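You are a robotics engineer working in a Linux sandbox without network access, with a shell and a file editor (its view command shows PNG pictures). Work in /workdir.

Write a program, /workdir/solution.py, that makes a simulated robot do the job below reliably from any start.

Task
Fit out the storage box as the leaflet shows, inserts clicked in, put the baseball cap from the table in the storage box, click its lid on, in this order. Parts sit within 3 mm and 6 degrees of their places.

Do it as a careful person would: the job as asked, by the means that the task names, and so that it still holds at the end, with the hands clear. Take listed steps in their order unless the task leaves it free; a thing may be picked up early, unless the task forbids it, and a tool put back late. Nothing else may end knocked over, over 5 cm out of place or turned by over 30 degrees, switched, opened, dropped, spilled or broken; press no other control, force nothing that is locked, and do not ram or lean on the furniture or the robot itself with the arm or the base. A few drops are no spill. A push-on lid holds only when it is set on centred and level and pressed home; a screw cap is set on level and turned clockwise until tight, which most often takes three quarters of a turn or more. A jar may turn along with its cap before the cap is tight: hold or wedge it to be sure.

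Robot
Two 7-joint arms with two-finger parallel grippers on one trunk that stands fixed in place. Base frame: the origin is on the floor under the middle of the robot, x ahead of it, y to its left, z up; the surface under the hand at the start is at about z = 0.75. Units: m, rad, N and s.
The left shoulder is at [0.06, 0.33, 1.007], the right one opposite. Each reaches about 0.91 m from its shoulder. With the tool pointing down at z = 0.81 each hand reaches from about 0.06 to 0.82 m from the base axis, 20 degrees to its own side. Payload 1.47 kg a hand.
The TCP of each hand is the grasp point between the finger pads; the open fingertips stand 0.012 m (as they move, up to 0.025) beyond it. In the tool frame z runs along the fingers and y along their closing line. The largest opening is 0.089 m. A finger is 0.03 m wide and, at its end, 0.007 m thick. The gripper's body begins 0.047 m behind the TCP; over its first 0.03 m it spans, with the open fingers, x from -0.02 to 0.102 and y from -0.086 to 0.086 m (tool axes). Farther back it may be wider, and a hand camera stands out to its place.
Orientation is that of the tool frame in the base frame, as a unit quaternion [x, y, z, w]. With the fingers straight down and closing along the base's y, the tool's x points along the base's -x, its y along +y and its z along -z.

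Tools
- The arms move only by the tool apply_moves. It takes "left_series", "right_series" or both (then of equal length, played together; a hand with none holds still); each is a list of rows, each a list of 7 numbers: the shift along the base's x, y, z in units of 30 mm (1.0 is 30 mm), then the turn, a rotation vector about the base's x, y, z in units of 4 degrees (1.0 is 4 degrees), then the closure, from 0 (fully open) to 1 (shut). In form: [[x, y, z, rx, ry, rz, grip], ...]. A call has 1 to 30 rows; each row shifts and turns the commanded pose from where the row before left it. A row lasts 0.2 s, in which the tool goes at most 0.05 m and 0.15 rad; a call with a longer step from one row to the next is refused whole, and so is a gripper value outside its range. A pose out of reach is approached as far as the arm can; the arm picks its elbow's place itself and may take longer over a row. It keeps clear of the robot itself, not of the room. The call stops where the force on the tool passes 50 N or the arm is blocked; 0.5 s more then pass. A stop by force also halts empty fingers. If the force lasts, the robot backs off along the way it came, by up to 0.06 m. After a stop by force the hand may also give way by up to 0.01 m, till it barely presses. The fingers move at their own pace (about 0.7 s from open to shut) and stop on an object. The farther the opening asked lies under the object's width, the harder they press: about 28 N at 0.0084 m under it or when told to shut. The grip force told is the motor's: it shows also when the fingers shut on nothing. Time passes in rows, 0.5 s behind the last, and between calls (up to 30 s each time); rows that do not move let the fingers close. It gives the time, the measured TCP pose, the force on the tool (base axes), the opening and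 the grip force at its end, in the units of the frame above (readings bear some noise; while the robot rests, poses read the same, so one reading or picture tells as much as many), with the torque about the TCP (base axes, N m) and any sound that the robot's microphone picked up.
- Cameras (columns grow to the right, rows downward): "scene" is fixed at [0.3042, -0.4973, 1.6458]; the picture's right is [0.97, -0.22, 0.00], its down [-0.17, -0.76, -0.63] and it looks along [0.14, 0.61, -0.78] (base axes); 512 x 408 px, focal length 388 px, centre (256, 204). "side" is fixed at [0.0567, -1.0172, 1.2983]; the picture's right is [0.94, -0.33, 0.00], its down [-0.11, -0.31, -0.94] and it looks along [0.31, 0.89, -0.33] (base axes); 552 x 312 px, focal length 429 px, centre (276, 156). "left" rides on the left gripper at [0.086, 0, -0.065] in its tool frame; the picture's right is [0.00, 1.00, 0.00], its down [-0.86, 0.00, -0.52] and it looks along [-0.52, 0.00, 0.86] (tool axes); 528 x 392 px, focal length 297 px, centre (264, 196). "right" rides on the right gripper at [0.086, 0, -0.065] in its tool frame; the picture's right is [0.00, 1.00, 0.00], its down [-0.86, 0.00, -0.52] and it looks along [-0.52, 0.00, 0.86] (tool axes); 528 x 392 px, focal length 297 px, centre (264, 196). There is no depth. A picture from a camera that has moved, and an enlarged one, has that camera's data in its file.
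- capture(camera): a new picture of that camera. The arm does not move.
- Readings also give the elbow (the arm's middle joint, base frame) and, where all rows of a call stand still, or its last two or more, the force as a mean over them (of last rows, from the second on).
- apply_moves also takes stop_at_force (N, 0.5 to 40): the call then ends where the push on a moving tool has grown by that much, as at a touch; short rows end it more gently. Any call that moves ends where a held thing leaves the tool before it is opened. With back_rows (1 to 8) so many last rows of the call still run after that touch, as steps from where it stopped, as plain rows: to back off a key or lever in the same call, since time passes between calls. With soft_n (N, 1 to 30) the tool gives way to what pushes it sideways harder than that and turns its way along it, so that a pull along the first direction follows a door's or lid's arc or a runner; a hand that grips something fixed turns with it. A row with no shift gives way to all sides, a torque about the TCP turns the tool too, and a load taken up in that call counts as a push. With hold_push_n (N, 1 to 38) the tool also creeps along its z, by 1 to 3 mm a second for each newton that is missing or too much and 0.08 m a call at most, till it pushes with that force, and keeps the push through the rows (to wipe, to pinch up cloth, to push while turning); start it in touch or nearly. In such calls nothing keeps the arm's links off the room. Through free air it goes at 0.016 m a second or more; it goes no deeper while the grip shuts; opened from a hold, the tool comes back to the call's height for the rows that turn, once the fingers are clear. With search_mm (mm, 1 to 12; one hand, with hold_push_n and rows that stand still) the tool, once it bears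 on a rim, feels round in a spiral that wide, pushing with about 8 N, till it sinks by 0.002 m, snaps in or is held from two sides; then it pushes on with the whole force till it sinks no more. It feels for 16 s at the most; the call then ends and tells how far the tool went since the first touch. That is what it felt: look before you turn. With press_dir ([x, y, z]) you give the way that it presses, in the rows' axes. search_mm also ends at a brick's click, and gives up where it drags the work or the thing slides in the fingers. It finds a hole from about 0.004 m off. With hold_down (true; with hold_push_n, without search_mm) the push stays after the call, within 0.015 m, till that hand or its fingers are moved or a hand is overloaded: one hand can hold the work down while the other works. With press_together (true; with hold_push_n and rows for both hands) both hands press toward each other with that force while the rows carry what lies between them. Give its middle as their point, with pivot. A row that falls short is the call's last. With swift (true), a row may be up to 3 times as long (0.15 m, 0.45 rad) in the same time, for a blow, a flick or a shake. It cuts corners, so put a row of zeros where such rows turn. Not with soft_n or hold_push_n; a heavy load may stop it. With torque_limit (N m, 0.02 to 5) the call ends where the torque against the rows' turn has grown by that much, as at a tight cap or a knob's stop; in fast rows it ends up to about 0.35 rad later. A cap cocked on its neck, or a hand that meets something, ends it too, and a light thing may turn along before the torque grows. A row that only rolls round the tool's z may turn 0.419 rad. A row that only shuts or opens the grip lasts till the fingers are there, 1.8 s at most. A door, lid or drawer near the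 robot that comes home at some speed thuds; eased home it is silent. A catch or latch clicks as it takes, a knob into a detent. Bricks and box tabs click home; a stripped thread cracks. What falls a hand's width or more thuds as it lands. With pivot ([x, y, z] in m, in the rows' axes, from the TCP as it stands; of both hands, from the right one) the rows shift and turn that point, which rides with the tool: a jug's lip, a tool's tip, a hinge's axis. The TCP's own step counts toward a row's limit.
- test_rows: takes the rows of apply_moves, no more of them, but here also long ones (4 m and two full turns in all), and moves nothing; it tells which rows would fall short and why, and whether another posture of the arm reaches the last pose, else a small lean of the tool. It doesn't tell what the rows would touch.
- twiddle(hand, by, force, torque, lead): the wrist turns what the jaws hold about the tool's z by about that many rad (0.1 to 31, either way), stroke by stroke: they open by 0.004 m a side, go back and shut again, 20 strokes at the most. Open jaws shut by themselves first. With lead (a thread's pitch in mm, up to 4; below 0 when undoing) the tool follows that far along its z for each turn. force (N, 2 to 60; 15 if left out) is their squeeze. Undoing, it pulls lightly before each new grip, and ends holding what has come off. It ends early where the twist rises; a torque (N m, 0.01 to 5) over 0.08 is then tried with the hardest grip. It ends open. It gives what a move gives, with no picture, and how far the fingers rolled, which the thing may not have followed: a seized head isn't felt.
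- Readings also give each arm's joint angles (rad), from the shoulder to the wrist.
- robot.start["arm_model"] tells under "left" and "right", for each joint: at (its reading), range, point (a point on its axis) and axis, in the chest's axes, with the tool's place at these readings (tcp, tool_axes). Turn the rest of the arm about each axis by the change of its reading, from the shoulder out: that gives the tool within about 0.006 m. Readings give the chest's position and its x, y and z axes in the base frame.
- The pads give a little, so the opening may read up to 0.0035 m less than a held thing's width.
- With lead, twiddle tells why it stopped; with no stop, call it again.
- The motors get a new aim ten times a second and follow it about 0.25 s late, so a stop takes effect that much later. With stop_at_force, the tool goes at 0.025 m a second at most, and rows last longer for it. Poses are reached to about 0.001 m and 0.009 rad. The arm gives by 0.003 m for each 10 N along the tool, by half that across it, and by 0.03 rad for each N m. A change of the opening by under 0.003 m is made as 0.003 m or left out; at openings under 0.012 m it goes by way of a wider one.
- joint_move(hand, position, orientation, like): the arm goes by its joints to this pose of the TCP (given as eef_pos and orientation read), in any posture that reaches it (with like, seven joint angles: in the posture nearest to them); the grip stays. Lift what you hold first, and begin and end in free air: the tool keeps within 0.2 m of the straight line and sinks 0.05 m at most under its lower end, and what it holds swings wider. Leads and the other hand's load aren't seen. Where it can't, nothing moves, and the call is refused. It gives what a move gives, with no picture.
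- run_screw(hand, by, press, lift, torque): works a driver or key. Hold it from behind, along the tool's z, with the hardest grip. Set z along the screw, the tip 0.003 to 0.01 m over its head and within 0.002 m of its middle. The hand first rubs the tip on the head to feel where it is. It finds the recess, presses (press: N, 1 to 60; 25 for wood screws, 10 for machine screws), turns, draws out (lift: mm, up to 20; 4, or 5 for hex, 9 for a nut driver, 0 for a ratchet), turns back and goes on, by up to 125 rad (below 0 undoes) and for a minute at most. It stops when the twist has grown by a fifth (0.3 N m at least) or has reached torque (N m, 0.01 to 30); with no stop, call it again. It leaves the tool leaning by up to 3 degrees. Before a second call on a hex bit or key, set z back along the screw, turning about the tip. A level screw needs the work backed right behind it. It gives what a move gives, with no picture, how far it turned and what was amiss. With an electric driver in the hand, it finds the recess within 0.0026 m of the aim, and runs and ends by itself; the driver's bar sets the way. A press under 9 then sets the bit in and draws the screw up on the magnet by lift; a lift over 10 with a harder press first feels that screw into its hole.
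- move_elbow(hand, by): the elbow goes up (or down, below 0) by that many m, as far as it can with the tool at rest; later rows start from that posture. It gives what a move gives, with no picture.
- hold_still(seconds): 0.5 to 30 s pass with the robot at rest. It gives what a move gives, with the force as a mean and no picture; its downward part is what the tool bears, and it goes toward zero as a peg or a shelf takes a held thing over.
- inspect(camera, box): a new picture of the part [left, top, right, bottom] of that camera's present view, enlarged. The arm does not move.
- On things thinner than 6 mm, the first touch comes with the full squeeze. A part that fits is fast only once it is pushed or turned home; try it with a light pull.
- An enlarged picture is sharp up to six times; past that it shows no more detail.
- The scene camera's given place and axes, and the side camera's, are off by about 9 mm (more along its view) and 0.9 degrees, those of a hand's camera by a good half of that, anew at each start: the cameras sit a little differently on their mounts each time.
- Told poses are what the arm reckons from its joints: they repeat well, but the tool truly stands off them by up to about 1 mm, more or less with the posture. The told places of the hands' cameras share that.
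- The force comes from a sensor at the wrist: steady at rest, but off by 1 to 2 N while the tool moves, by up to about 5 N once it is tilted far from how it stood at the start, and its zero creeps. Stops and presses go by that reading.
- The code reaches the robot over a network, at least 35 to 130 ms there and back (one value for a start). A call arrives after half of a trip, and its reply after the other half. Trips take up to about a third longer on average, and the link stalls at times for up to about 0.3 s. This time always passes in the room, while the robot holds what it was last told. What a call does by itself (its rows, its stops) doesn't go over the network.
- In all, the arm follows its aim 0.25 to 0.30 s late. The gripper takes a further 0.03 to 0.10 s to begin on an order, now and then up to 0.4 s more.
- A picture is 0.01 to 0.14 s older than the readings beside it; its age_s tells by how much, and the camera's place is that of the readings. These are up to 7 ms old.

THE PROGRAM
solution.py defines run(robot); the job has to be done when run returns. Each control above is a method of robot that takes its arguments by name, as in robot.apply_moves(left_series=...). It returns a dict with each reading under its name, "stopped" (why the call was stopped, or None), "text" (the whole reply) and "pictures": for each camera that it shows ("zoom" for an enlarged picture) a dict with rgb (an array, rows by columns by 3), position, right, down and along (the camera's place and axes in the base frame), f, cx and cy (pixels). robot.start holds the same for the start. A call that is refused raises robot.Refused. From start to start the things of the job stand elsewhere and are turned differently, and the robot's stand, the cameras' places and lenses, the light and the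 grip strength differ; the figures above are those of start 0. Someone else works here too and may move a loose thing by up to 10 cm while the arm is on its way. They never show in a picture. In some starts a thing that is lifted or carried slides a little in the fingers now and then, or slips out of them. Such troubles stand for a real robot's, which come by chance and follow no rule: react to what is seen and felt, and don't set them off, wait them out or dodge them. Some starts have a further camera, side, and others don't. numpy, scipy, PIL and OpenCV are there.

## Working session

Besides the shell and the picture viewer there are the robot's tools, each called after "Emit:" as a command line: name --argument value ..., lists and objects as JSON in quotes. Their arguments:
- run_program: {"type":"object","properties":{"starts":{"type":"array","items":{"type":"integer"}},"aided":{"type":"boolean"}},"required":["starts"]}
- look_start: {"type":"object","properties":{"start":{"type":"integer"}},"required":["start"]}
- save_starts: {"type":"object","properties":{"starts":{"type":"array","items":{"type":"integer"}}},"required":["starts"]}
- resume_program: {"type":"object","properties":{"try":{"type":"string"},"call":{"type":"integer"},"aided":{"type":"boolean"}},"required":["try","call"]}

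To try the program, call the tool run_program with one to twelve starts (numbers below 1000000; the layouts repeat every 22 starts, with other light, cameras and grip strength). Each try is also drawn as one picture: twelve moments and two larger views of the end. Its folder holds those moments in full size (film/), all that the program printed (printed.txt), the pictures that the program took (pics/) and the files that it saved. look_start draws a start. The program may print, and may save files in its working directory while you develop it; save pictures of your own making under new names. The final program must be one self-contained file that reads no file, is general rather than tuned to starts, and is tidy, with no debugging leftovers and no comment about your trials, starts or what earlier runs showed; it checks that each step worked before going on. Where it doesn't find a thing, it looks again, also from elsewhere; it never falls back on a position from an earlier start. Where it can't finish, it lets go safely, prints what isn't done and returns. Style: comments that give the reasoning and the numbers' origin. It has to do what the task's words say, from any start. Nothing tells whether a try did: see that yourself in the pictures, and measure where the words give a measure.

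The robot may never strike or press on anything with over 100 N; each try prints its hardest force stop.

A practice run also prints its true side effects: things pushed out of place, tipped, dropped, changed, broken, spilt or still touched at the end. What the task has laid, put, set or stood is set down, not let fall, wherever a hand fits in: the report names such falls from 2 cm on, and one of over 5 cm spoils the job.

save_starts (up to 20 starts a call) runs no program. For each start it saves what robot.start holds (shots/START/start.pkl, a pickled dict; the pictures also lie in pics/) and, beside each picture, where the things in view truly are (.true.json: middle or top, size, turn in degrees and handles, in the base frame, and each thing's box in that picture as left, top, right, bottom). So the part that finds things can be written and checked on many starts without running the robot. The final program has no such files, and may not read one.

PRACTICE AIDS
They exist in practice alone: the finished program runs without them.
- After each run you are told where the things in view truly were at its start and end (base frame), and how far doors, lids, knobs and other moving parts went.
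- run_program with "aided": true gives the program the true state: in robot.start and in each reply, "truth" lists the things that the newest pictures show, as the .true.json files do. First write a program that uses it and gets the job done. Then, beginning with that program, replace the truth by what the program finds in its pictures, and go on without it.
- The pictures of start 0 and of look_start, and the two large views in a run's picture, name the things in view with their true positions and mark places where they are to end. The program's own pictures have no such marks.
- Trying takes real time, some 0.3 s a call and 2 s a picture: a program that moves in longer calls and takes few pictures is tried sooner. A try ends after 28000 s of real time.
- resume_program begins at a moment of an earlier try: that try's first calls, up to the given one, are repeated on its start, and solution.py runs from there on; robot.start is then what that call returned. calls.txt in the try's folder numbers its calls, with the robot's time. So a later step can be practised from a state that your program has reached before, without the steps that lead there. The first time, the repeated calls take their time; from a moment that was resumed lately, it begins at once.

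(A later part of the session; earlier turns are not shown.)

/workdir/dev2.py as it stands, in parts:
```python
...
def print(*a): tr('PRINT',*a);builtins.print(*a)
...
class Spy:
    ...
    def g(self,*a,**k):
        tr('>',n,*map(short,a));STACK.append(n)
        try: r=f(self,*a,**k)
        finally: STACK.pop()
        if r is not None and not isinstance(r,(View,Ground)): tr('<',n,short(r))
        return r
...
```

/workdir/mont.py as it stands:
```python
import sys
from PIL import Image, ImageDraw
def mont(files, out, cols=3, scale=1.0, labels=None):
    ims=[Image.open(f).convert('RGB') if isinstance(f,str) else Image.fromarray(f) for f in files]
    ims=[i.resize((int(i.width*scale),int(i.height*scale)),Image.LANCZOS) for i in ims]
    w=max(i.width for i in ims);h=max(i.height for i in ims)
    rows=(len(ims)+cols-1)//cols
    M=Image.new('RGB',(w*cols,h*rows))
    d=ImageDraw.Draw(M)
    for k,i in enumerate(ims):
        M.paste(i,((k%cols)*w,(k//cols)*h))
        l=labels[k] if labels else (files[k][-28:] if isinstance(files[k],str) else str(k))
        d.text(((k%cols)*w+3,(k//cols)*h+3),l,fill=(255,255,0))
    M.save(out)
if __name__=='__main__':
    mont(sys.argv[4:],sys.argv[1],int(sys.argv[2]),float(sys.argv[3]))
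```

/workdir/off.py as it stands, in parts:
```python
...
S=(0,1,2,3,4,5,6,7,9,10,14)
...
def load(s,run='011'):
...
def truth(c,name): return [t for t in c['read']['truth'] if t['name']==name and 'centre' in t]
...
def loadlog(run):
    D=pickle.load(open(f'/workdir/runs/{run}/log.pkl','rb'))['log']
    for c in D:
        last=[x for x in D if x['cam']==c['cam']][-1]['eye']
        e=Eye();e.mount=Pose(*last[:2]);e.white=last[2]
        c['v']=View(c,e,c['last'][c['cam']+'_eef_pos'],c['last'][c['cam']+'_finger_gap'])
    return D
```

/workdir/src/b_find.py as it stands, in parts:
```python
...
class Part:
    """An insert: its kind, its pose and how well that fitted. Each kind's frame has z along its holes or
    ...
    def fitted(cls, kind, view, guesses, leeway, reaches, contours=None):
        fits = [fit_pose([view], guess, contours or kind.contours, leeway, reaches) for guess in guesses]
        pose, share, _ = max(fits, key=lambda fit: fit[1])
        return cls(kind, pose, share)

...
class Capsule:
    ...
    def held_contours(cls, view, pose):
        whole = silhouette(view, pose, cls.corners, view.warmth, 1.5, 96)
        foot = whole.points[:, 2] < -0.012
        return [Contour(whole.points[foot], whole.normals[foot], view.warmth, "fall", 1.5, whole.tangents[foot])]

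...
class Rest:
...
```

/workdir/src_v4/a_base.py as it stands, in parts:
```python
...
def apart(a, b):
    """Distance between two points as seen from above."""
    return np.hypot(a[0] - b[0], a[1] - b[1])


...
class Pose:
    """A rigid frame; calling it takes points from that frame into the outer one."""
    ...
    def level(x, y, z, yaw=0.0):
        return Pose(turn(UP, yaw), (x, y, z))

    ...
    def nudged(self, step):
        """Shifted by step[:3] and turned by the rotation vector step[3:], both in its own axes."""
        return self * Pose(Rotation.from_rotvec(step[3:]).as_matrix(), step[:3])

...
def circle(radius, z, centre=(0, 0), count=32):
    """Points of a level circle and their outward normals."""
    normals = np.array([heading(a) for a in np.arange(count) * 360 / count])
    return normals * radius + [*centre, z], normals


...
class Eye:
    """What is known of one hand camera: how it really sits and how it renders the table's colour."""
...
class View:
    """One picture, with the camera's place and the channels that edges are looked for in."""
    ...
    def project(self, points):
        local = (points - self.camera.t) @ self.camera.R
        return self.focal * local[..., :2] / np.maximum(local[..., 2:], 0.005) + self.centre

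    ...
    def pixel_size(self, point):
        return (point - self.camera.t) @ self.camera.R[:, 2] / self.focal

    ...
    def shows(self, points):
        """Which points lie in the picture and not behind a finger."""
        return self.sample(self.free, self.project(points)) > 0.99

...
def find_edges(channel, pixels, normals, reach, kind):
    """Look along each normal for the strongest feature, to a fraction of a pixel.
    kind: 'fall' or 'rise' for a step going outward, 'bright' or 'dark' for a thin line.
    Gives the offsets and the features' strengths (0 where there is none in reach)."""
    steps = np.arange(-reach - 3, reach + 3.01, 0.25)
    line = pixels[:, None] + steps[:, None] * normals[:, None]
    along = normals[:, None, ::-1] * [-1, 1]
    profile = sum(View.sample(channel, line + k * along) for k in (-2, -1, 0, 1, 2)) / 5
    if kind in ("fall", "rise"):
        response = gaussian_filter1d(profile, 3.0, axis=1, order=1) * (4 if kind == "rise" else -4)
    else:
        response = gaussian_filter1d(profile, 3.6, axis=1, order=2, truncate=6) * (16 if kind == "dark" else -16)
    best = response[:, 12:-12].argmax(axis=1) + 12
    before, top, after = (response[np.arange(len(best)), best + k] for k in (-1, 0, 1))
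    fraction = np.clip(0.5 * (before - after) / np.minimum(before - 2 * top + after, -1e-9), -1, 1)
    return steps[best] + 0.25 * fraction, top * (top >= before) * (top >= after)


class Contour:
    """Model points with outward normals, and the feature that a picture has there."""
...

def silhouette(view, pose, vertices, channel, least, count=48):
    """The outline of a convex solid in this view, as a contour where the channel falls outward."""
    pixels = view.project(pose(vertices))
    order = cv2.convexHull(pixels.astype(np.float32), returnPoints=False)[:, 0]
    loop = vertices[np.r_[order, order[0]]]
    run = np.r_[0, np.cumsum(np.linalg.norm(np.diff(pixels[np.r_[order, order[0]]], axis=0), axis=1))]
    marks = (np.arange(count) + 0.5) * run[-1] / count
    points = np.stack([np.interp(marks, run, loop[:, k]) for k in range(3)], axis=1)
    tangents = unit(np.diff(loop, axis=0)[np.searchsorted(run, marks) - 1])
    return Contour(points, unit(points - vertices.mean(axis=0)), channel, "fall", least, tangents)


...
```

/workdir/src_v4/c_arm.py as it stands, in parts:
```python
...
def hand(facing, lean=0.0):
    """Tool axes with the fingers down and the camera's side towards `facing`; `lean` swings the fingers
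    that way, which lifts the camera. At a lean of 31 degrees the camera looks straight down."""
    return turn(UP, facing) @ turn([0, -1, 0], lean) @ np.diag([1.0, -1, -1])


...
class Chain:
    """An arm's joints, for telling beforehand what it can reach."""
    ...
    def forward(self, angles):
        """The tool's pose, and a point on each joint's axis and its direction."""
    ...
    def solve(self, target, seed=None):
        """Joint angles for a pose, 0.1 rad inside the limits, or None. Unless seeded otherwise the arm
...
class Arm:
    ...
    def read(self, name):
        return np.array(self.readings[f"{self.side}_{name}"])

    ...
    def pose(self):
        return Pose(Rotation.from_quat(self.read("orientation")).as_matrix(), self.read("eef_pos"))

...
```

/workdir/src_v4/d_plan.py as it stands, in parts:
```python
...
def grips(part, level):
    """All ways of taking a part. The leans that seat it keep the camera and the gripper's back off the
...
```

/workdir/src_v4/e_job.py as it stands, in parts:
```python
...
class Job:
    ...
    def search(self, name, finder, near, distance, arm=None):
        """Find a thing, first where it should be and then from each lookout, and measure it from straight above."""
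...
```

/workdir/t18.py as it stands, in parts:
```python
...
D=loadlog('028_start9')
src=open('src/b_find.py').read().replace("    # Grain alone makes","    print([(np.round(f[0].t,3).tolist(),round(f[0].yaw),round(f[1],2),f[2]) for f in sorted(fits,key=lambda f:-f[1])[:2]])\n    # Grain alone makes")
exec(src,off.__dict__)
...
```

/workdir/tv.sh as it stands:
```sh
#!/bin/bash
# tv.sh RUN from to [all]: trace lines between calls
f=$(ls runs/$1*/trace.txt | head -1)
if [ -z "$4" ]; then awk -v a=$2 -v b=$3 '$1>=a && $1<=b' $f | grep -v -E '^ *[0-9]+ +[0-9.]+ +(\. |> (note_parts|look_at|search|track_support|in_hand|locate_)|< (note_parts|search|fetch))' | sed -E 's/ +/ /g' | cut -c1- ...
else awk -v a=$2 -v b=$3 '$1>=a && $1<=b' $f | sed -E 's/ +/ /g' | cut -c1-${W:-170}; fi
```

View /workdir/start0/pics/000_scene.png

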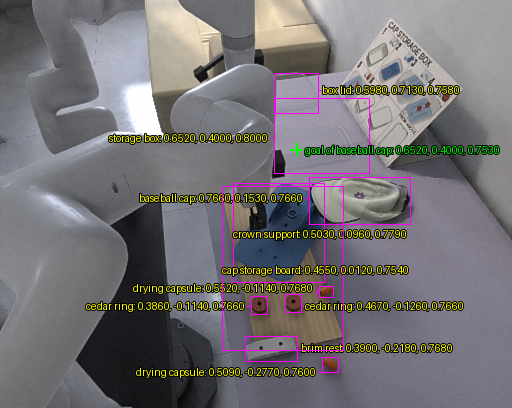

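```bash
cd /workdir; cat > t34.py <<'E'
from off import *
import re
np.set_printoptions(precision=3)
st=pickle.load(open('shots/31/start.pkl','rb'));ch={h:Chain(st,h) for h in('left','right')};S=set()
for f in sorted(glob.glob('runs/0[34]*/trace.txt')):
    L=open(f).read().split('\n')
    for k,l in enumerate(L):
        m=re.search(r'> set_down (\w+) (\w+) P\(.*?\) P\(\[(.*?)\] yaw (\S+) tilt (\S+)\)',l)
        if m and float(m[5])<130:
            t=np.array(m[3].split(),float);P=Pose(hand(float(m[4]),180-float(m[5])),t);a=ch[m[1]].solve(P);pts=ch[m[1]].forward(a)[1]
            key=(f,m[1],tuple(np.round(t,2)))
            if key in S: continue
            S.add(key)
            print(f[5:16],m[1],t,m[4],'wrist',pts[5],'r %.3f'%apart(pts[5],ch[m[1]].shoulder),'q4 %.2f q6 %.2f'%(a[3],a[5]),'BODY'*any('body' in x for x in L[k:k+12]))
E
python3 t34.py; grep -h -o "out of reach, approached.*" runs/0[34]*/trace.txt | sed -E 's/[0-9.]+//g' | sort | uniq -c | cut -c1-200; grep -l "out of reach, appr" runs/0[34]*/trace.txt;  grep -h -o "the [a-z]* [a-z]* leant on.*" runs/0[34]*/trace.txt | cut -c1-50| sort | uniq -c; tail -n +18 t31.out
```

```text
037_start0/ left [0.44  0.013 0.787] -39.8 wrist [0.243 0.176 0.822] r 0.239 q4 2.59 q6 -1.38 
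037_start0/ right [ 0.44  -0.013  0.787] 39.9 wrist [ 0.244 -0.177  0.822] r 0.239 q4 2.59 q6 -1.38 
037_start1/ right [ 0.448 -0.013  0.787] 39.3 wrist [ 0.25  -0.175  0.822] r 0.246 q4 2.57 q6 -1.36 
037_start3/ left [0.46  0.012 0.787] -38.5 wrist [0.26  0.172 0.822] r 0.255 q4 2.54 q6 -1.33 
037_start3/ right [ 0.46  -0.012  0.787] 38.5 wrist [ 0.259 -0.172  0.822] r 0.255 q4 2.54 q6 -1.34 
040_start24 left [0.461 0.012 0.787] -38.4 wrist [0.26  0.171 0.822] r 0.255 q4 2.54 q6 -1.33 
040_start24 right [ 0.461 -0.012  0.787] 38.4 wrist [ 0.26  -0.171  0.822] r 0.255 q4 2.54 q6 -1.33 
040_start26 right [ 0.465 -0.012  0.787] 38.2 wrist [ 0.264 -0.171  0.822] r 0.259 q4 2.53 q6 -1.32 
040_start28 right [ 0.421 -0.013  0.787] 41.3 wrist [ 0.228 -0.182  0.823] r 0.224 q4 2.63 q6 -1.42 
040_start30 right [ 0.459 -0.012  0.787] 38.6 wrist [ 0.259 -0.172  0.822] r 0.254 q4 2.54 q6 -1.34 
040_start31 left [0.392 0.014 0.787] -43.6 wrist [0.206 0.191 0.822] r 0.202 q4 2.68 q6 -1.49 BODY
040_start32 right [ 0.455 -0.012  0.787] 38.8 wrist [ 0.256 -0.173  0.822] r 0.251 q4 2.55 q6 -1.34 
040_start34 right [ 0.399 -0.013  0.787] 43.0 wrist [ 0.212 -0.188  0.822] r 0.208 q4 2.67 q6 -1.47 
040_start36 right [ 0.465 -0.012  0.787] 38.1 wrist [ 0.263 -0.17   0.822] r 0.259 q4 2.53 q6 -1.32 
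040_start38 left [0.447 0.013 0.787] -39.4 wrist [0.249 0.175 0.822] r 0.245 q4 2.57 q6 -1.36 
040_start38 right [ 0.447 -0.013  0.787] 39.4 wrist [ 0.249 -0.175  0.822] r 0.245 q4 2.57 q6 -1.36 
040_start40 left [0.431 0.013 0.787] -40.5 wrist [0.236 0.179 0.822] r 0.232 q4 2.61 q6 -1.40 
040_start40 right [ 0.46  -0.012  0.787] 38.4 wrist [ 0.26  -0.171  0.822] r 0.255 q4 2.54 q6 -1.33 
040_start40 left [0.46  0.012 0.787] -38.4 wrist [0.26  0.171 0.822] r 0.255 q4 2.54 q6 -1.33 
040_start42 right [ 0.412 -0.013  0.787] 42.0 wrist [ 0.222 -0.184  0.822] r 0.218 q4 2.64 q6 -1.44 
      4 out of reach, approached as far as the arm can: row  (row : joint  at its end ( is at the shoulder); short by  m and  rad)']
      3 out of reach, approached as far as the arm can: row  (row : the arm can't take that pose from this posture; short by  m and  rad)"]
      1 out of reach, approached as far as the arm can: row  (row : the arm is stretched; short by  m and  rad)', 'stops so far: ']
     32 out of reach, approached as far as the arm can: row  (row : the arm would meet the other arm; short by  m and  rad)']
     12 out of reach, approached as far as the arm can: row  (row : the arm would meet the robot's body; short by  m and  rad)"]
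runs/031_start9/trace.txt
runs/037_start1/trace.txt
runs/037_start2/trace.txt
runs/040_start31/trace.txt
runs/040_start34/trace.txt
      1 the left forearm leant on something, up to 13 N', 
      1 the left forearm leant on something, up to 22 N', 
      1 the left forearm leant on something, up to 24 N', 
      1 the left wrist leant on something, up to 14 N', 's
      1 the left wrist leant on something, up to 23 N', 's
      1 the left wrist leant on something, up to 46 N', 'h
040_start30 71 box lid on 2 [-0.55  0.29  0.26  1.94] 1.3s
040_start30 72 box lid on 0 [-0.84  0.12 -0.15  0.49] 1.3s
```

```bash
cd /workdir; grep "leant on" runs/0[34]*/trace.txt | sed -E 's/ +/ /g' | cut -c1-330; n=$(grep "PRINT" runs/040_start34/trace.txt | head -1 | awk '{print $1}'); W=300 ./tv.sh 040_start34 $((n-12)) $((n+22)) all | grep -v "^ *[0-9]* [0-9.]* [<>] \(note_parts\|look_at\|search\)"
```

```text
runs/040_start31/trace.txt: 353 582.4 . l apply 12 [0.3918 0.014 0.8164] F [-0.8 -0.1 0.3] g 0.0195 26.5 stopped in row 9 (left hand): the arm was blocked (hand on something outside); the commanded pose is now the m ['the left wrist leant on something, up to 14 N', 'stops so far: 1']
runs/040_start31/trace.txt: 382 631.0 . l apply 12 [0.3916 0.013 0.8118] F [-1. 0.3 0.2] g 0.0195 24.9 stopped in row 10 (left hand): the arm was blocked (hand on something outside); the commanded pose is now the ['the left wrist leant on something, up to 23 N', 'stops so far: 2']
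runs/040_start31/trace.txt: 410 678.6 . l apply 12 [0.3949 0.0151 0.8114] F [0.3 0.7 0.6] g 0.0195 24.6 stopped in row 11 (left hand): the arm was blocked (forearm on something outside); the commanded pose is now t ['the left wrist leant on something, up to 46 N', 'hardest press of base, trunk or arm so far: 43 N', 'stops so far
runs/040_start31/trace.txt: 412 683.1 . l apply 18 [ 0.3093 -0.1678 0.8158] F [ 0. -0.3 0.8] g 0.0195 24.2 ['the left forearm leant on something, up to 13 N', 'hardest press of base, trunk or arm so far: 43 N', 'stops so far: 3']
runs/040_start31/trace.txt: 440 728.9 . l apply 12 [0.3915 0.0141 0.7984] F [-0.7 0. 0.2] g 0.0195 24.8 ['the left forearm leant on something, up to 24 N', 'hardest press of base, trunk or arm so far: 43 N', 'stops so far: 3']
runs/040_start31/trace.txt: 441 732.0 . l apply 17 [0.3926 0.0137 0.7863] F [-0.6 0.1 0.8] g 0.0195 24.7 stopped in row 13 (left hand): the force on the tool changed by as much as was asked; the commanded pose now l ['the left forearm leant on something, up to 22 N', 'hardest press of base, trunk or arm so far: 43 N', 'stops so 
 311 473.6 PIC 35 right capsule [0.409, -0.406, 0.768] y174.0 t89
 312 475.0 . r apply 3 [ 0.4063 -0.4184 0.8228] F [ 0.3 -0.3 0.3] g 0.0364 0.1 
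 313 477.7 . r apply 10 [ 0.4063 -0.4182 0.7879] F [ 0.4 -0.6 0.4] g 0.0364 0.2 
 314 478.9 . r apply 1 [ 0.4063 -0.4181 0.7878] F [ 0.6 -0.4 0.2] g 0.0197 22.7 
 315 480.6 . r apply 5 [ 0.4061 -0.4182 0.8185] F [ 0.2 -0.3 0.3] g 0.0197 24.0 
 315 480.6 < pick P([-0.004 0. 0.0236] yaw 0.0 tilt 65.0)
 315 480.6 > set_down right Capsule P([-0.004 0. 0.0236] yaw 0.0 tilt 65.0) P([ 0.3992 -0.0135 0.7866] yaw 43.0 tilt 115.0) 0.0360 .
 315 480.6 > carry right Capsule P([-0.004 0. 0.0236] yaw 0.0 tilt 65.0) P([ 0.3992 -0.0135 0.8166] yaw 43.0 tilt 115.0) .
 317 487.5 . r apply 30 [ 0.4004 -0.0395 0.8104] F [ 0.5 -0.5 -0.2] g 0.0197 23.3 
 318 489.6 . r apply 3 [ 0.3999 -0.0145 0.8166] F [ 0.8 -0.6 -0.3] g 0.0197 23.0 
 319 490.6 . r apply 2 [ 0.3998 -0.0133 0.8161] F [ 0.5 -0.6 0.1] g 0.0197 22.9 
 320 491.9 . r apply 5 [ 0.3994 -0.0136 0.8087] F [ 0.3 -0.5 0.2] g 0.0197 23.4 ['right hand out of reach, approached as far as the arm can: row 3 (row 3: joint 5 at its end (1 is at the shoulder); short by 0.006 m and 0.0 rad)']
 321 492.9 . r apply 4 [ 0.3997 -0.0134 0.8056] F [ 0.8 -0.4 -0.1] g 0.0197 23.2 ['right hand out of reach, approached as far as the arm can: row 2 (row 2: joint 5 at its end (1 is at the shoulder); short by 0.004 m and 0.017 rad)']
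 322 494.0 . r apply 3 [ 0.4005 -0.0128 0.8029] F [ 0.7 -0.4 0.1] g 0.0197 23.9 ['right hand out of reach, approached as far as the arm can: row 2 (row 2: joint 5 at its end (1 is at the shoulder); short by 0.004 m and 0.017 rad)']
 323 494.9 . r apply 2 [ 0.4005 -0.0129 0.8029] F [ 0.7 -0.5 -0.2] g 0.0197 23.3 ['right hand out of reach, approached as far as the arm can: row 1 (row 1: joint 5 at its end (1 is at the shoulder); short by 0.004 m and 0.017 rad)']
 323 494.9 PRINT fitting a drying capsule: the right hand stopped 5 mm short (out of reach)
 323 494.9 > recover
 323 494.9 > set_down right Capsule P([-0.004 0. 0.0236] yaw 0.0 tilt 65.0) P([ 0.406 -0.4181 0.7877] yaw -100.2 tilt 155.0) 0.0360 .
 323 494.9 > carry right Capsule P([-0.004 0. 0.0236] yaw 0.0 tilt 65.0) P([ 0.406 -0.4181 0.8177] yaw -100.2 tilt 155.0) .
 325 496.6 . r apply 30 [ 0.4002 -0.068 0.8128] F [ 1.3 -0.6 0. ] g 0.0105 0.1 stopped in row 6 (right hand): the held thing left the tool; the commanded pose is now the measured one 
 325 496.6 PRINT fitting a drying capsule, letting go: what the right hand held has slipped out
 325 496.6 > recover
 326 497.7 . r apply 1 [ 0.4003 -0.0678 0.813 ] F [ 0.6 -0.5 -0.5] g 0.0163 0.1 
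 327 499.9 . r apply 8 [ 0.4006 -0.068 0.9605] F [ 0.5 -0.7 -0.2] g 0.0163 0.0 
 328 501.4 . r apply 1 [ 0.4003 -0.0679 0.9606] F [ 0.8 -0.9 -0.1] g 0.0887 0.1 
 328 501.4 > insert Capsule [0 0.0500]
 328 501.4 > fetch Capsule
 328 501.4 > seek Capsule
 328 501.4 > repose P([ 0.3599 -0.068 0.96 ] yaw 0.0 tilt 148.8)
 329 505.6 . r joint 0 [ 0.36 -0.0676 0.9603] F [ 0.1 -1.2 -0.3] g 0.0887 0.0 
 330 507.7 . r apply 7 [ 0.3595 -0.0691 0.8988] F [ 0.2 -0.7 -0.2] g 0.0887 0.1 
 331 507.7 PIC 36 right capsule [0.408, -0.043, 0.768] y152.0 t90; capsule [0.529, 0.209, 0.77] y-140.0 t0
 331 507.7 < seek CapsuleP([ 0.4077 -0.0432 0.7621] yaw 74.5 tilt 92.1)1.00
 331 507.7 > set_aside CapsuleP([ 0.4077 -0.0432 0.7621] yaw 74.5 tilt 92.1)1.00 .
 331 507.7 > pick right CapsuleP([ 0.4077 -0.0432 0.7621] yaw 74.5 tilt 92.1)1.00 Grip(lean -25 face 180 open 0.036 seats False) .
 332 509.5 . r apply 1 [ 0.3595 -0.069 0.899 ] F [ 0.3 -0.8 -0.2] g 0.036 0.0 
 332 509.5 > reach_down right P([ 0.4014 -0.0552 0.8377] yaw -117.7 tilt 155.0) .
 333 511.0 . r apply 4 [ 0.3597 -0.0686 0.9598] F [-0.1 -0.7 -0.3] g 0.036 0.0 
 333 511.0 > repose P([ 0.4014 -0.0552 0.96 ] yaw -117.7 tilt 155.0)
 334 513.1 . r joint 0 [ 0.4017 -0.0558 0.9605] F [ 0.3 -0.2 0.1] g 0.036 0.2 
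 335 516.1 . r apply 12 [ 0.4014 -0.0537 0.8371] F [ 0.1 -0.5 0.4] g 0.036 0.0 
 336 516.1 PIC 37 right 
 337 517.7 . r apply 3 [ 0.4017 -0.0554 0.8223] F [ 0.3 -0.2 0.1] g 0.036 0.1 
 338 520.4 . r apply 10 [ 0.4014 -0.0539 0.788 ] F [ 0.5 -0.1 0.2] g 0.036 0.2 
 339 521.6 . r apply 1 [ 0.4014 -0.054 0.7882] F [ 0.6 -0.2 0.4] g 0.0197 24.8 
 340 523.3 . r apply 5 [ 0.4008 -0.0547 0.8179] F [0.3 0.1 0.1] g 0.0197 25.3 
 340 523.3 < pick P([-0.004 0. 0.0236] yaw 0.0 tilt 65.0)
 340 523.3 > set_down right Capsule P([-0.004 0. 0.0236] yaw 0.0 tilt 65.0) P([ 0.3992 -0.0135 0.7866] yaw 43.0 tilt 115.0) 0.0360 .
 340 523.3 > carry right Capsule P([-0.004 0. 0.0236] yaw 0.0 tilt 65.0) P([ 0.3992 -0.0135 0.8166] yaw 43.0 tilt 115.0) .
 342 526.4 . r apply 30 [ 0.4019 -0.041 0.8181] F [ 0.2 -0.1 0.2] g 0.0095 0.2 stopped in row 12 (right hand): the held thing left the tool; the commanded pose is now the measured one 
 342 526.4 PRINT fitting a drying capsule: what the right hand held has slipped out
 342 526.4 > recover
 343 527.4 . r apply 1 [ 0.4018 -0.0412 0.8179] F [ 0.1 -0.2 -0.1] g 0.0156 0.0 
 344 529.7 . r apply 8 [ 0.4015 -0.0414 0.9607] F [ 0.5 -0.7 -0.2] g 0.0156 0.0 
 345 531.1 . r apply 1 [ 0.4016 -0.0413 0.9607] F [ 0.6 -0.4 -0.1] g 0.0887 0.1 
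 345 531.1 > insert Capsule [0 0.0500]
 345 531.1 > fetch Capsule
 345 531.1 > seek Capsule
 345 531.1 > repose P([ 0.3616 -0.041 0.96 ] yaw 0.0 tilt 148.8)
```

```bash
cd /workdir; for n in $(grep "PRINT.*go into" runs/040_start26/trace.txt | awk '{print $1}'); do W=250 ./tv.sh 040_start26 $((n-22)) $((n)) all | grep -E "PIC|in_hand P|< pick|< touch|PRINT|changed"| cut -c1-200 | sed 's/stopped in row.*//' ; echo; done;  grep -E "PIC.*(support|age box)" runs/040_start26/trace.txt | head -5 | cut -c1-250
```

```text
 105 166.4 PIC 17 left im rest [0.552, 0.305, 0.788] y92.0 t7
 105 166.4 < in_hand P([0.0002 0.0007 0.0264] yaw -0.6 tilt 158.2)
 110 172.9 . l apply 18 [0.5517 0.3145 0.8003] F [ 0.6 -0.8 0.3] g 0.0333 28.4 
 112 174.9 < touch True
 114 176.2 PIC 18 left im rest [0.552, 0.304, 0.79] y91.0 t7
 114 176.2 < in_hand P([0.0002 0.0007 0.0264] yaw -0.7 tilt 158.1)
 119 182.4 . l apply 18 [0.5519 0.3117 0.8002] F [ 0.6 -0.4 0.2] g 0.0333 28.2 
 121 184.5 < touch True
 123 185.7 PIC 19 left 
 123 185.7 < in_hand P([0.0002 0.0006 0.0264] yaw -0.7 tilt 157.9)
 125 189.1 . l apply 18 [0.5519 0.3171 0.8003] F [ 0.5 -0.3 0.1] g 0.0333 27.9 
 127 191.1 < touch True
 127 191.1 PRINT fitting a brim rest: the brim rest doesn't go into its seat

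 357 534.4 . l apply 18 [0.6054 0.3068 0.804 ] F [ 0.3 0.1 -0.1] g 0.02 25.5 
 359 536.4 < touch True
 361 537.6 PIC 41 left capsule [0.453, -0.285, 0.768] y-58.0 t90; capsule [0.612, 0.308, 0.795] y-103.0 t0
 361 537.6 < in_hand P([0.0025 0.001 0.0296] yaw -0.0 tilt 155.0)
 366 544.6 . l apply 18 [0.6049 0.3085 0.8041] F [ 0.3 0.1 -0.2] g 0.02 25.7 
 368 546.6 < touch True
 370 547.8 PIC 42 left capsule [0.608, 0.308, 0.795] y-103.0 t0
 370 547.8 < in_hand P([-0.0055 -0. 0.0258] yaw -0.0 tilt 155.0)
 375 554.8 . l apply 18 [0.6068 0.3063 0.8043] F [ 0.5 -0.1 -0.2] g 0.02 25.7 
 377 556.9 < touch True
 377 556.9 PRINT fitting a drying capsule: the drying capsule doesn't go into its seat

 413 609.5 . l apply 18 [0.6049 0.3078 0.8057] F [-0.2 0.2 0. ] g 0.02 24.6 
 415 611.5 < touch True
 417 612.7 PIC 47 left capsule [0.612, 0.307, 0.794] y-103.0 t0
 417 612.7 < in_hand P([0.0021 0.0007 0.0294] yaw -0.0 tilt 155.0)
 422 619.4 . l apply 18 [0.6053 0.3069 0.8057] F [0. 0.2 0.4] g 0.02 24.6 
 424 621.4 < touch True
 426 622.6 PIC 48 left capsule [0.453, -0.285, 0.768] y-58.0 t90; capsule [0.608, 0.307, 0.793] y-103.0 t1
 426 622.6 < in_hand P([0.0055 0.0003 0.0309] yaw -0.0 tilt 155.0)
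 431 629.4 . l apply 18 [0.5945 0.3061 0.8055] F [0.2 0.3 0.5] g 0.02 23.8 
 433 631.4 < touch True
 433 631.4 PRINT fitting a drying capsule: the drying capsule doesn't go into its seat

   5    9.2   PIC 0 right age box [0.649, 0.307, 0.8] y-88.0 t0; support [0.556, -0.025, 0.779] y65.0 t0; im rest [0.37, -0.305, 0.768] y48.0 t10; ar ring [0.572, -0.261, 0.766] y-65.0 t0; capsule [0.453, -0.285, 0.768] y-58.0 t90; ar ring [0.5, -0.2
  52   85.8             PIC 8 left support [0.419, 0.0, 0.779] y-18.0 t0; all cap [0.724, 0.023, 0.764] yNone t0.791
  65  104.5   PIC 10 left support [0.648, 0.307, 0.891] y-89.0 t0
  77  125.6         PIC 11 left age box [0.65, 0.305, 0.8] y-88.0 t0; support [0.649, 0.307, 0.774] y-88.0 t0
 257  384.9           PIC 31 right support [0.652, 0.308, 0.774] y-88.0 t0; im rest [0.554, 0.306, 0.765] y92.0 t0; ar ring [0.66, 0.309, 0.763] y-166.0 t0
```

```bash
cd /workdir; W=250 ./tv.sh 040_start26 78 105 all | grep -E "PIC|in_hand P|pick|seek|set_" | cut -c1-220; W=250 ./tv.sh 040_start26 330 356 all | grep -E "PIC|in_hand P|pick|seek|set_" | cut -c1-220; cat > t35.py <<'E'
from off import *
D=loadlog('040_start26');ims=[]
for k in (16,17,39,40,41,42,47,48):
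    v=D[k]['v'];u=v.project(v.tool((0,0,.028)))
    im=cv2.getRectSubPix(v.rgb,(130,130) if k>20 else (260,260),tuple(map(float,u)));ims.append(cv2.resize(im,(390,390),interpolation=cv2.INTER_CUBIC))
cv2.imwrite('v/a.png',(1.5*np.vstack([np.hstack(ims[:4]),np.hstack(ims[4:])])).clip(0,255)[...,::-1].astype('u1'))
E
python3 t35.py
```

```text
 80 128.7 PIC 12 left 
 83 130.9 PIC 13 left 
 83 130.9 > seek Rest
 88 138.4 PIC 14 right 
 88 138.4 < seek RestP([ 0.3664 -0.3052 0.7616] yaw -131.0 tilt 9.2)1.00
 88 138.4 > pick left RestP([ 0.3664 -0.3052 0.7616] yaw -131.0 tilt 9.2)1.00 Grip(lean 15 face 0 open 0.048 seats True) .
 95 150.7 PIC 15 left 
 99 157.2 < pick P([-0.0007 0. 0.0271] yaw 0.0 tilt 165.0)
 103 163.8 PIC 16 left im rest [0.552, 0.302, 0.876] y92.0 t9
 103 163.8 < in_hand P([0.0017 0.0008 0.0252] yaw -0.3 tilt 159.7)
 105 166.4 PIC 17 left im rest [0.552, 0.305, 0.788] y92.0 t7
 105 166.4 < in_hand P([0.0002 0.0007 0.0264] yaw -0.6 tilt 158.2)
 332 495.8 < set_aside True
 332 495.8 > seek Capsule
 336 502.8 PIC 37 right capsule [0.48, 0.001, 0.773] y-150.0 t0
 336 502.8 < seek CapsuleP([0.4797 0.0009 0.7686] yaw -0.1 tilt 0.3)1.00
 336 502.8 > pick left CapsuleP([0.4797 0.0009 0.7686] yaw -0.1 tilt 0.3)1.00 Grip(lean 25 face -45 open 0.036 seats True) .
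 343 514.9 PIC 38 left capsule [0.453, -0.285, 0.768] y-58.0 t90
 348 522.4 < pick P([-0.0058 -0. 0.0257] yaw -0.0 tilt 155.0)
 352 526.8 PIC 39 left capsule [0.616, 0.306, 0.88] y-103.0 t0
 352 526.8 < in_hand P([-0.0054 0. 0.0258] yaw -0.0 tilt 155.0)
 354 529.3 PIC 40 left capsule [0.616, 0.307, 0.795] y-103.0 t0
 354 529.3 < in_hand P([-0.001 0.0005 0.0279] yaw -0.0 tilt 155.0)
```

View /workdir/v/a.png

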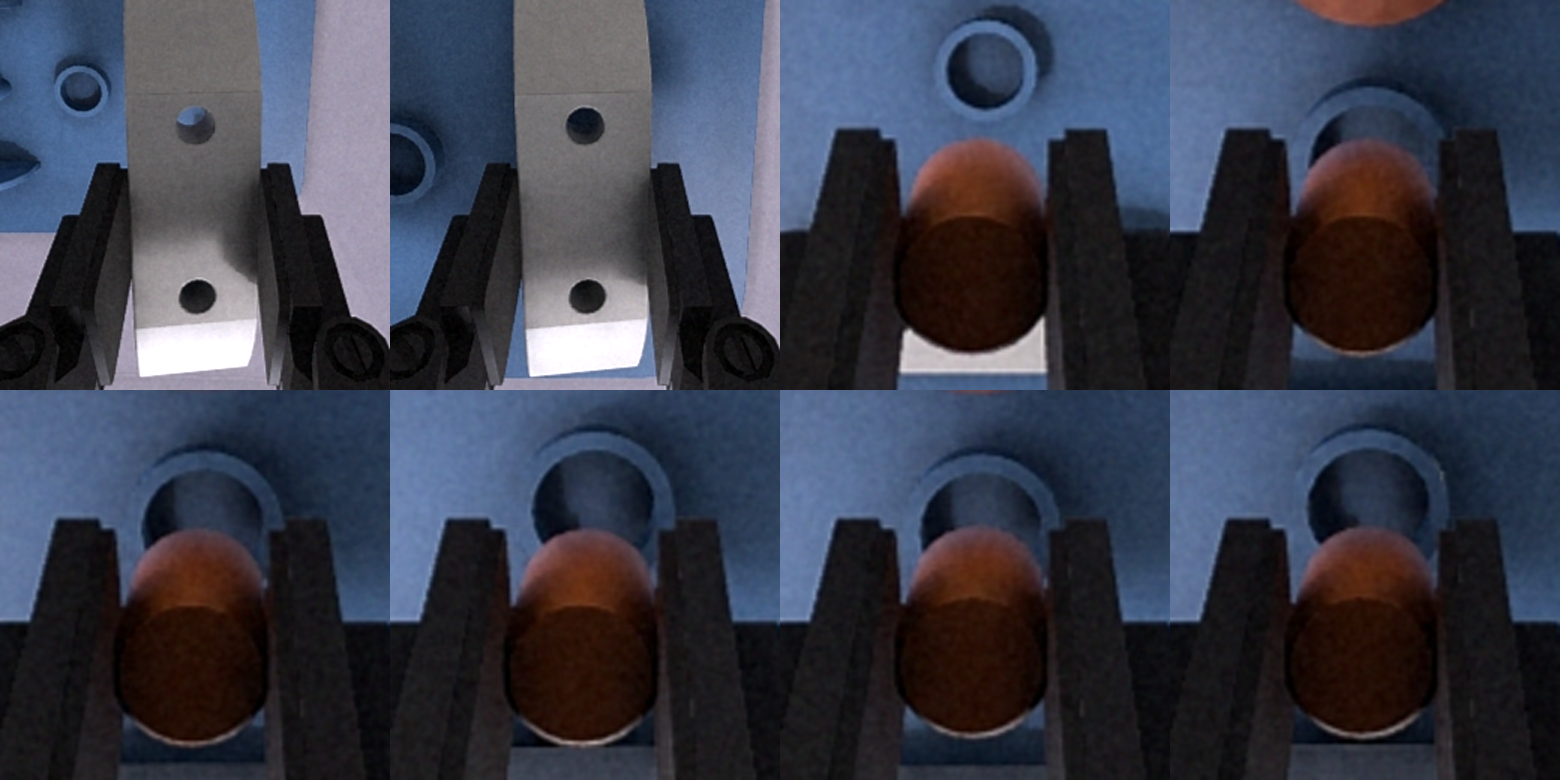

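```bash
cd /workdir; tail -n +20 t31.out; cat > t36.py <<'E'
# collect in-hand views and rest views
from off import *
import os,re
hands=[];rests=[]
runs=['037_start0','037_start1','037_start2','037_start3']+sorted(os.path.basename(p) for p in glob.glob('runs/040_*'))
for run in runs:
    D=pickle.load(open(f'/workdir/runs/{run}/log.pkl','rb'))['log'];seen={}
    L=open(f'runs/{run}/trace.txt').read().split('\n');kind=None;at={}
    for i,l in enumerate(L):
        m=re.search(r'> insert (\w+)',l)
        if m: kind=m[1]
        m=re.search(r'PIC (\d+) ',l)
        if m and '> in_hand' in L[i+1] and kind: at[int(m[1])]=kind
    for k,c in enumerate(D):
        h=c['cam'];last=[x for x in D if x['cam']==h][-1]['eye']
        o=dict(run=run,k=k,tag=c['tag'],truth=c['read']['truth'],pic={n:c[n] for n in('rgb','right','down','along','f','cx','cy')},eye=last,tcp=c['last'][h+'_eef_pos'],gap=c['last'][h+'_finger_gap'])
        if k in at: hands.append(dict(o,kind=at[k]));continue
        l=truth(c,'brim rest')
        if l:
            e=Eye();e.mount=Pose(*last[:2]);e.white=last[2];v=View(c,e,o['tcp'],o['gap']);l=l[0]
            key=(tuple(l['centre']),round(v.camera.t[2],1),h)
            P=Pose.level(*l['centre'],l['yaw'])
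            if key not in seen and v.shows(P(Rest.corners)).mean()>.7 and v.shows(P(Rest.holes[0])).all() and v.camera.R[2,2]<-.7: seen[key]=1;rests.append(dict(o,l=l))
pickle.dump(hands,open('hands.pkl','wb'));pickle.dump(rests,open('rests.pkl','wb'));print(len(hands),len(rests))
E
python3 t36.py; cat > t37.py <<'E'
from off import *
def items(f):
    for o in pickle.load(open(f,'rb')):
        e=Eye();e.mount=Pose(*o['eye'][:2]);e.white=o['eye'][2]
        yield o,View(o['pic'],e,o['tcp'],o['gap'])
def in_hand(view,kind,held):
    tool=view.tool
    guesses = [tool * held.nudged(np.multiply(kind.slide, [k, k, 0, 0, 0, 0])) for k in (0, -1.5, 1.5)]
    return Part.fitted(kind, view, guesses, kind.slide, (10, 5, 2, 2), kind.held_contours)
def nominal(kind):
    p=Part(kind,Pose.level(0,0,kind.middle));return next(g for g in grips(p,True) if g.seats).held
if __name__=='__main__':
  import sys
  for kind in [globals()[n] for n in sys.argv[1:]]:
    E=[];held=nominal(kind)
    for o,v in items('hands.pkl'):
        if o['kind']!=kind.__name__: continue
        t=min([t for t in o['truth'] if t['name']==kind.name],key=lambda t:np.linalg.norm(t['centre']-v.tool.t),default=None)
        if t is None: continue
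        p=in_hand(v,kind,held);e=(p.t-t['centre'])*1e3;E.append(np.r_[e,p.share,p.pose.tilt-min(t['tilt'],180-t['tilt'])])
        if np.abs(e).max()>2.2 or p.share<.6 or abs(E[-1][4])>3: print(o['run'],o['k'],e,'%.2f'%p.share,'tilt %.1f'%p.pose.tilt,t['tilt'])
    E=np.array(E);print(kind.name,len(E),'mean',E.mean(0),'sd',E.std(0))
E
python3 t37.py Capsule Ring Rest
```

```text
040_start34 53 box lid on 2 [0.37 1.58 0.2  1.83] 1.3s
040_start34 54 box lid on 0 [-0.7   1.32 -0.28  0.45] 1.2s
040_start36 87 box lid on 2 [-0.28  0.88  0.04  1.95] 1.1s
040_start36 88 box lid on 0 [-1.09  0.27 -0.02  0.4 ] 1.1s
040_start38 78 box lid on 3 [-0.2   0.54  0.34  2.35] 1.0s
040_start38 79 box lid on 1 [-0.27  0.47  0.34  0.79] 1.1s
040_start38 80 box lid on 0 [0.28 0.97 0.25 5.41] 1.1s
040_start40 71 box lid on 3 [-0.04 -0.36  0.49  2.71] 1.2s
040_start40 72 box lid on 2 [-0.53 -0.65  0.29  2.27] 1.1s
040_start40 73 box lid on 0 [-1.73  0.05  0.5   0.73] 1.1s
040_start42 49 box lid on 3 [3.27 0.71 0.21 2.85] 0.8s
040_start42 50 box lid on 1 [0.83 1.39 0.14 0.44] 0.7s
040_start42 51 box lid on 0 [1.86 0.72 0.16 0.7 ] 1.1s
175 139
037_start1 39 [4.08 0.31 0.14] 0.92 tilt 0.3 0
037_start1 40 [ 0.71 -1.1   2.81] 0.96 tilt 0.3 0
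040_start26 40 [ 5.03 -0.06 -0.53] 0.84 tilt 0.1 0
040_start26 41 [ 8.09 -0.86 -0.83] 0.86 tilt 0.1 0
drying capsule 85 mean [0.42 0.07 0.12 0.92 0.16] sd [1.16 0.52 0.62 0.1  0.26]
040_start24 20 [-0.12  0.55 -1.57] 0.57 tilt 1.0 0
040_start24 24 [ 0.32  0.3  -0.32] 0.57 tilt 2.8 4
cedar ring 56 mean [ 0.08  0.14 -0.17  0.73  0.16] sd [0.49 0.55 0.51 0.07 0.72]
040_start26 16 [-1.33 -1.34  2.07] 0.88 tilt 3.6 9
040_start26 17 [-1.66  0.69 -0.7 ] 1.00 tilt 1.2 7
040_start26 18 [-1.02  0.52 -0.19] 1.00 tilt 0.6 7
040_start26 19 [-0.77 -0.39 -0.42] 1.00 tilt 0.7 6
040_start26 22 [-1.3  -2.34  2.53] 0.84 tilt 2.6 9
040_start26 23 [-1.16  0.13  0.83] 1.00 tilt 1.4 6
040_start36 18 [-1.07  0.28 -0.5 ] 1.00 tilt 5.2 10
040_start36 19 [-1.03  0.84 -0.69] 1.00 tilt 1.4 8
040_start36 20 [-1.58  0.43 -0.68] 0.97 tilt 1.3 8
040_start36 21 [-1.54  0.22 -0.33] 1.00 tilt 1.2 8
040_start38 18 [-0.63  0.33 -1.16] 1.00 tilt 4.5 8
040_start38 19 [-0.87  0.4  -0.85] 1.00 tilt 0.2 6
brim rest 34 mean [-0.4   0.23 -0.23  0.98 -2.03] sd [0.78 0.89 1.   0.04 2.81]
```

```bash
cd /workdir; python3 - <<'E'
s=open('src/a_base.py').read()
s=s.replace("""kind: 'fall' or 'rise' for a step going outward, 'bright' or 'dark' for a thin line.""","""kind: 'fall' or 'rise' for a step going outward, 'step' for either, 'bright' or 'dark' for a thin line.""")
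s=s.replace('''    if kind in ("fall", "rise"):
        response = gaussian_filter1d(profile, 3.0, axis=1, order=1) * (4 if kind == "rise" else -4)
    else:
        response = gaussian_filter1d(profile, 3.6, axis=1, order=2, truncate=6) * (16 if kind == "dark" else -16)
''','''    if kind in ("bright", "dark"):
        response = gaussian_filter1d(profile, 3.6, axis=1, order=2, truncate=6) * (16 if kind == "dark" else -16)
    else:
        slope = 4 * gaussian_filter1d(profile, 3.0, axis=1, order=1)
        response = {"rise": slope, "fall": -slope, "step": np.abs(slope)}[kind]
''')
s=s.replace('''def silhouette(view, pose, vertices, channel, least, count=48):
    """The outline of a convex solid in this view, as a contour where the channel falls outward."""''','''def silhouette(view, pose, vertices, channel, least, count=48, kind="fall"):
    """The outline of a convex solid in this view, as a contour."""''')
s=s.replace('channel, "fall", least, tangents)','channel, kind, least, tangents)')
open('src/a_base.py','w').write(s)
s=open('src/b_find.py').read()
s=s.replace('''        return [Contour(whole.points[foot], whole.normals[foot], view.warmth, "fall", 1.5, whole.tangents[foot])]''','''        # Below nil the channel would also fall from a socket's dark hollow to its blue rim.
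        return [Contour(whole.points[foot], whole.normals[foot], np.maximum(view.warmth, 0), "fall", 1.5, whole.tangents[foot])]''')
open('src/b_find.py','w').write(s)
E
python3 t37.py Capsule
cat > t38.py <<'E'
from t37 import *
ims=[]
def con(view,pose):
    return [Contour(*Rest.holes, view.grey, "rise", 3),silhouette(view,pose,Rest.corners,np.log(view.grey+10),.01,48,'step')]
for o,v in items('rests.pkl'):
    l=o['l']
    if (o['run'],o['k']) not in (('040_start43',0),('040_start43',14),('040_start26',14),('040_start26',15),('040_start24',13),('040_start28',13),('040_start28',12),('040_start30',12),('040_start36',15)) : continue
    P=Pose.level(*l['centre'],l['yaw']);p=Part.fitted(Rest,v,[P.nudged([0,0,0,np.radians(a),0,0]) for a in(0,-20,20)],[.004,.004,.004,6,6,6],(4,2,2),con)
    print(o['run'],o['k'],(p.t-l['centre'])*1e3,p.share,p.pose.tilt,l['tilt'])
    u=v.project(p.t);k=390/(.15/v.pixel_size(p.t));im=cv2.warpAffine(v.rgb*1.4,np.array([[k,0,195-k*u[0]],[0,k,195-k*u[1]]]),(390,390),flags=cv2.INTER_CUBIC).clip(0,255).astype('u1')
    for c in con(v,p.pose):
        for q in v.project(p.pose(c.points)): cv2.circle(im,tuple(np.round((q-u)*k+195).astype(int).tolist()),1,(255,255,0),-1)
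    ims.append(im)
ims+=[ims[0]*0]*8
cv2.imwrite('v/a.png',np.vstack([np.hstack(ims[:4]),np.hstack(ims[4:8])])[...,::-1])
E
python3 t38.py
```

```text
037_start1 40 [ 0.07 -0.96  2.81] 1.00 tilt 0.3 0
drying capsule 85 mean [-0.34  0.14  0.12  0.92  0.16] sd [0.55 0.55 0.62 0.08 0.26]
040_start26 14 [-0.55  0.16 -1.82] 1.0 9.6834237093091 10
040_start26 15 [ 0.37  0.12 -0.56] 1.0 9.354565060233892 10
040_start28 12 [-0.29  0.77 -0.19] 0.975 14.932237102739137 15
040_start28 13 [-0.36  0.48 -0.06] 1.0 15.108995331912274 15
040_start43 0 [-0.95  1.17 -1.27] 0.8125 19.95602143064634 22
```

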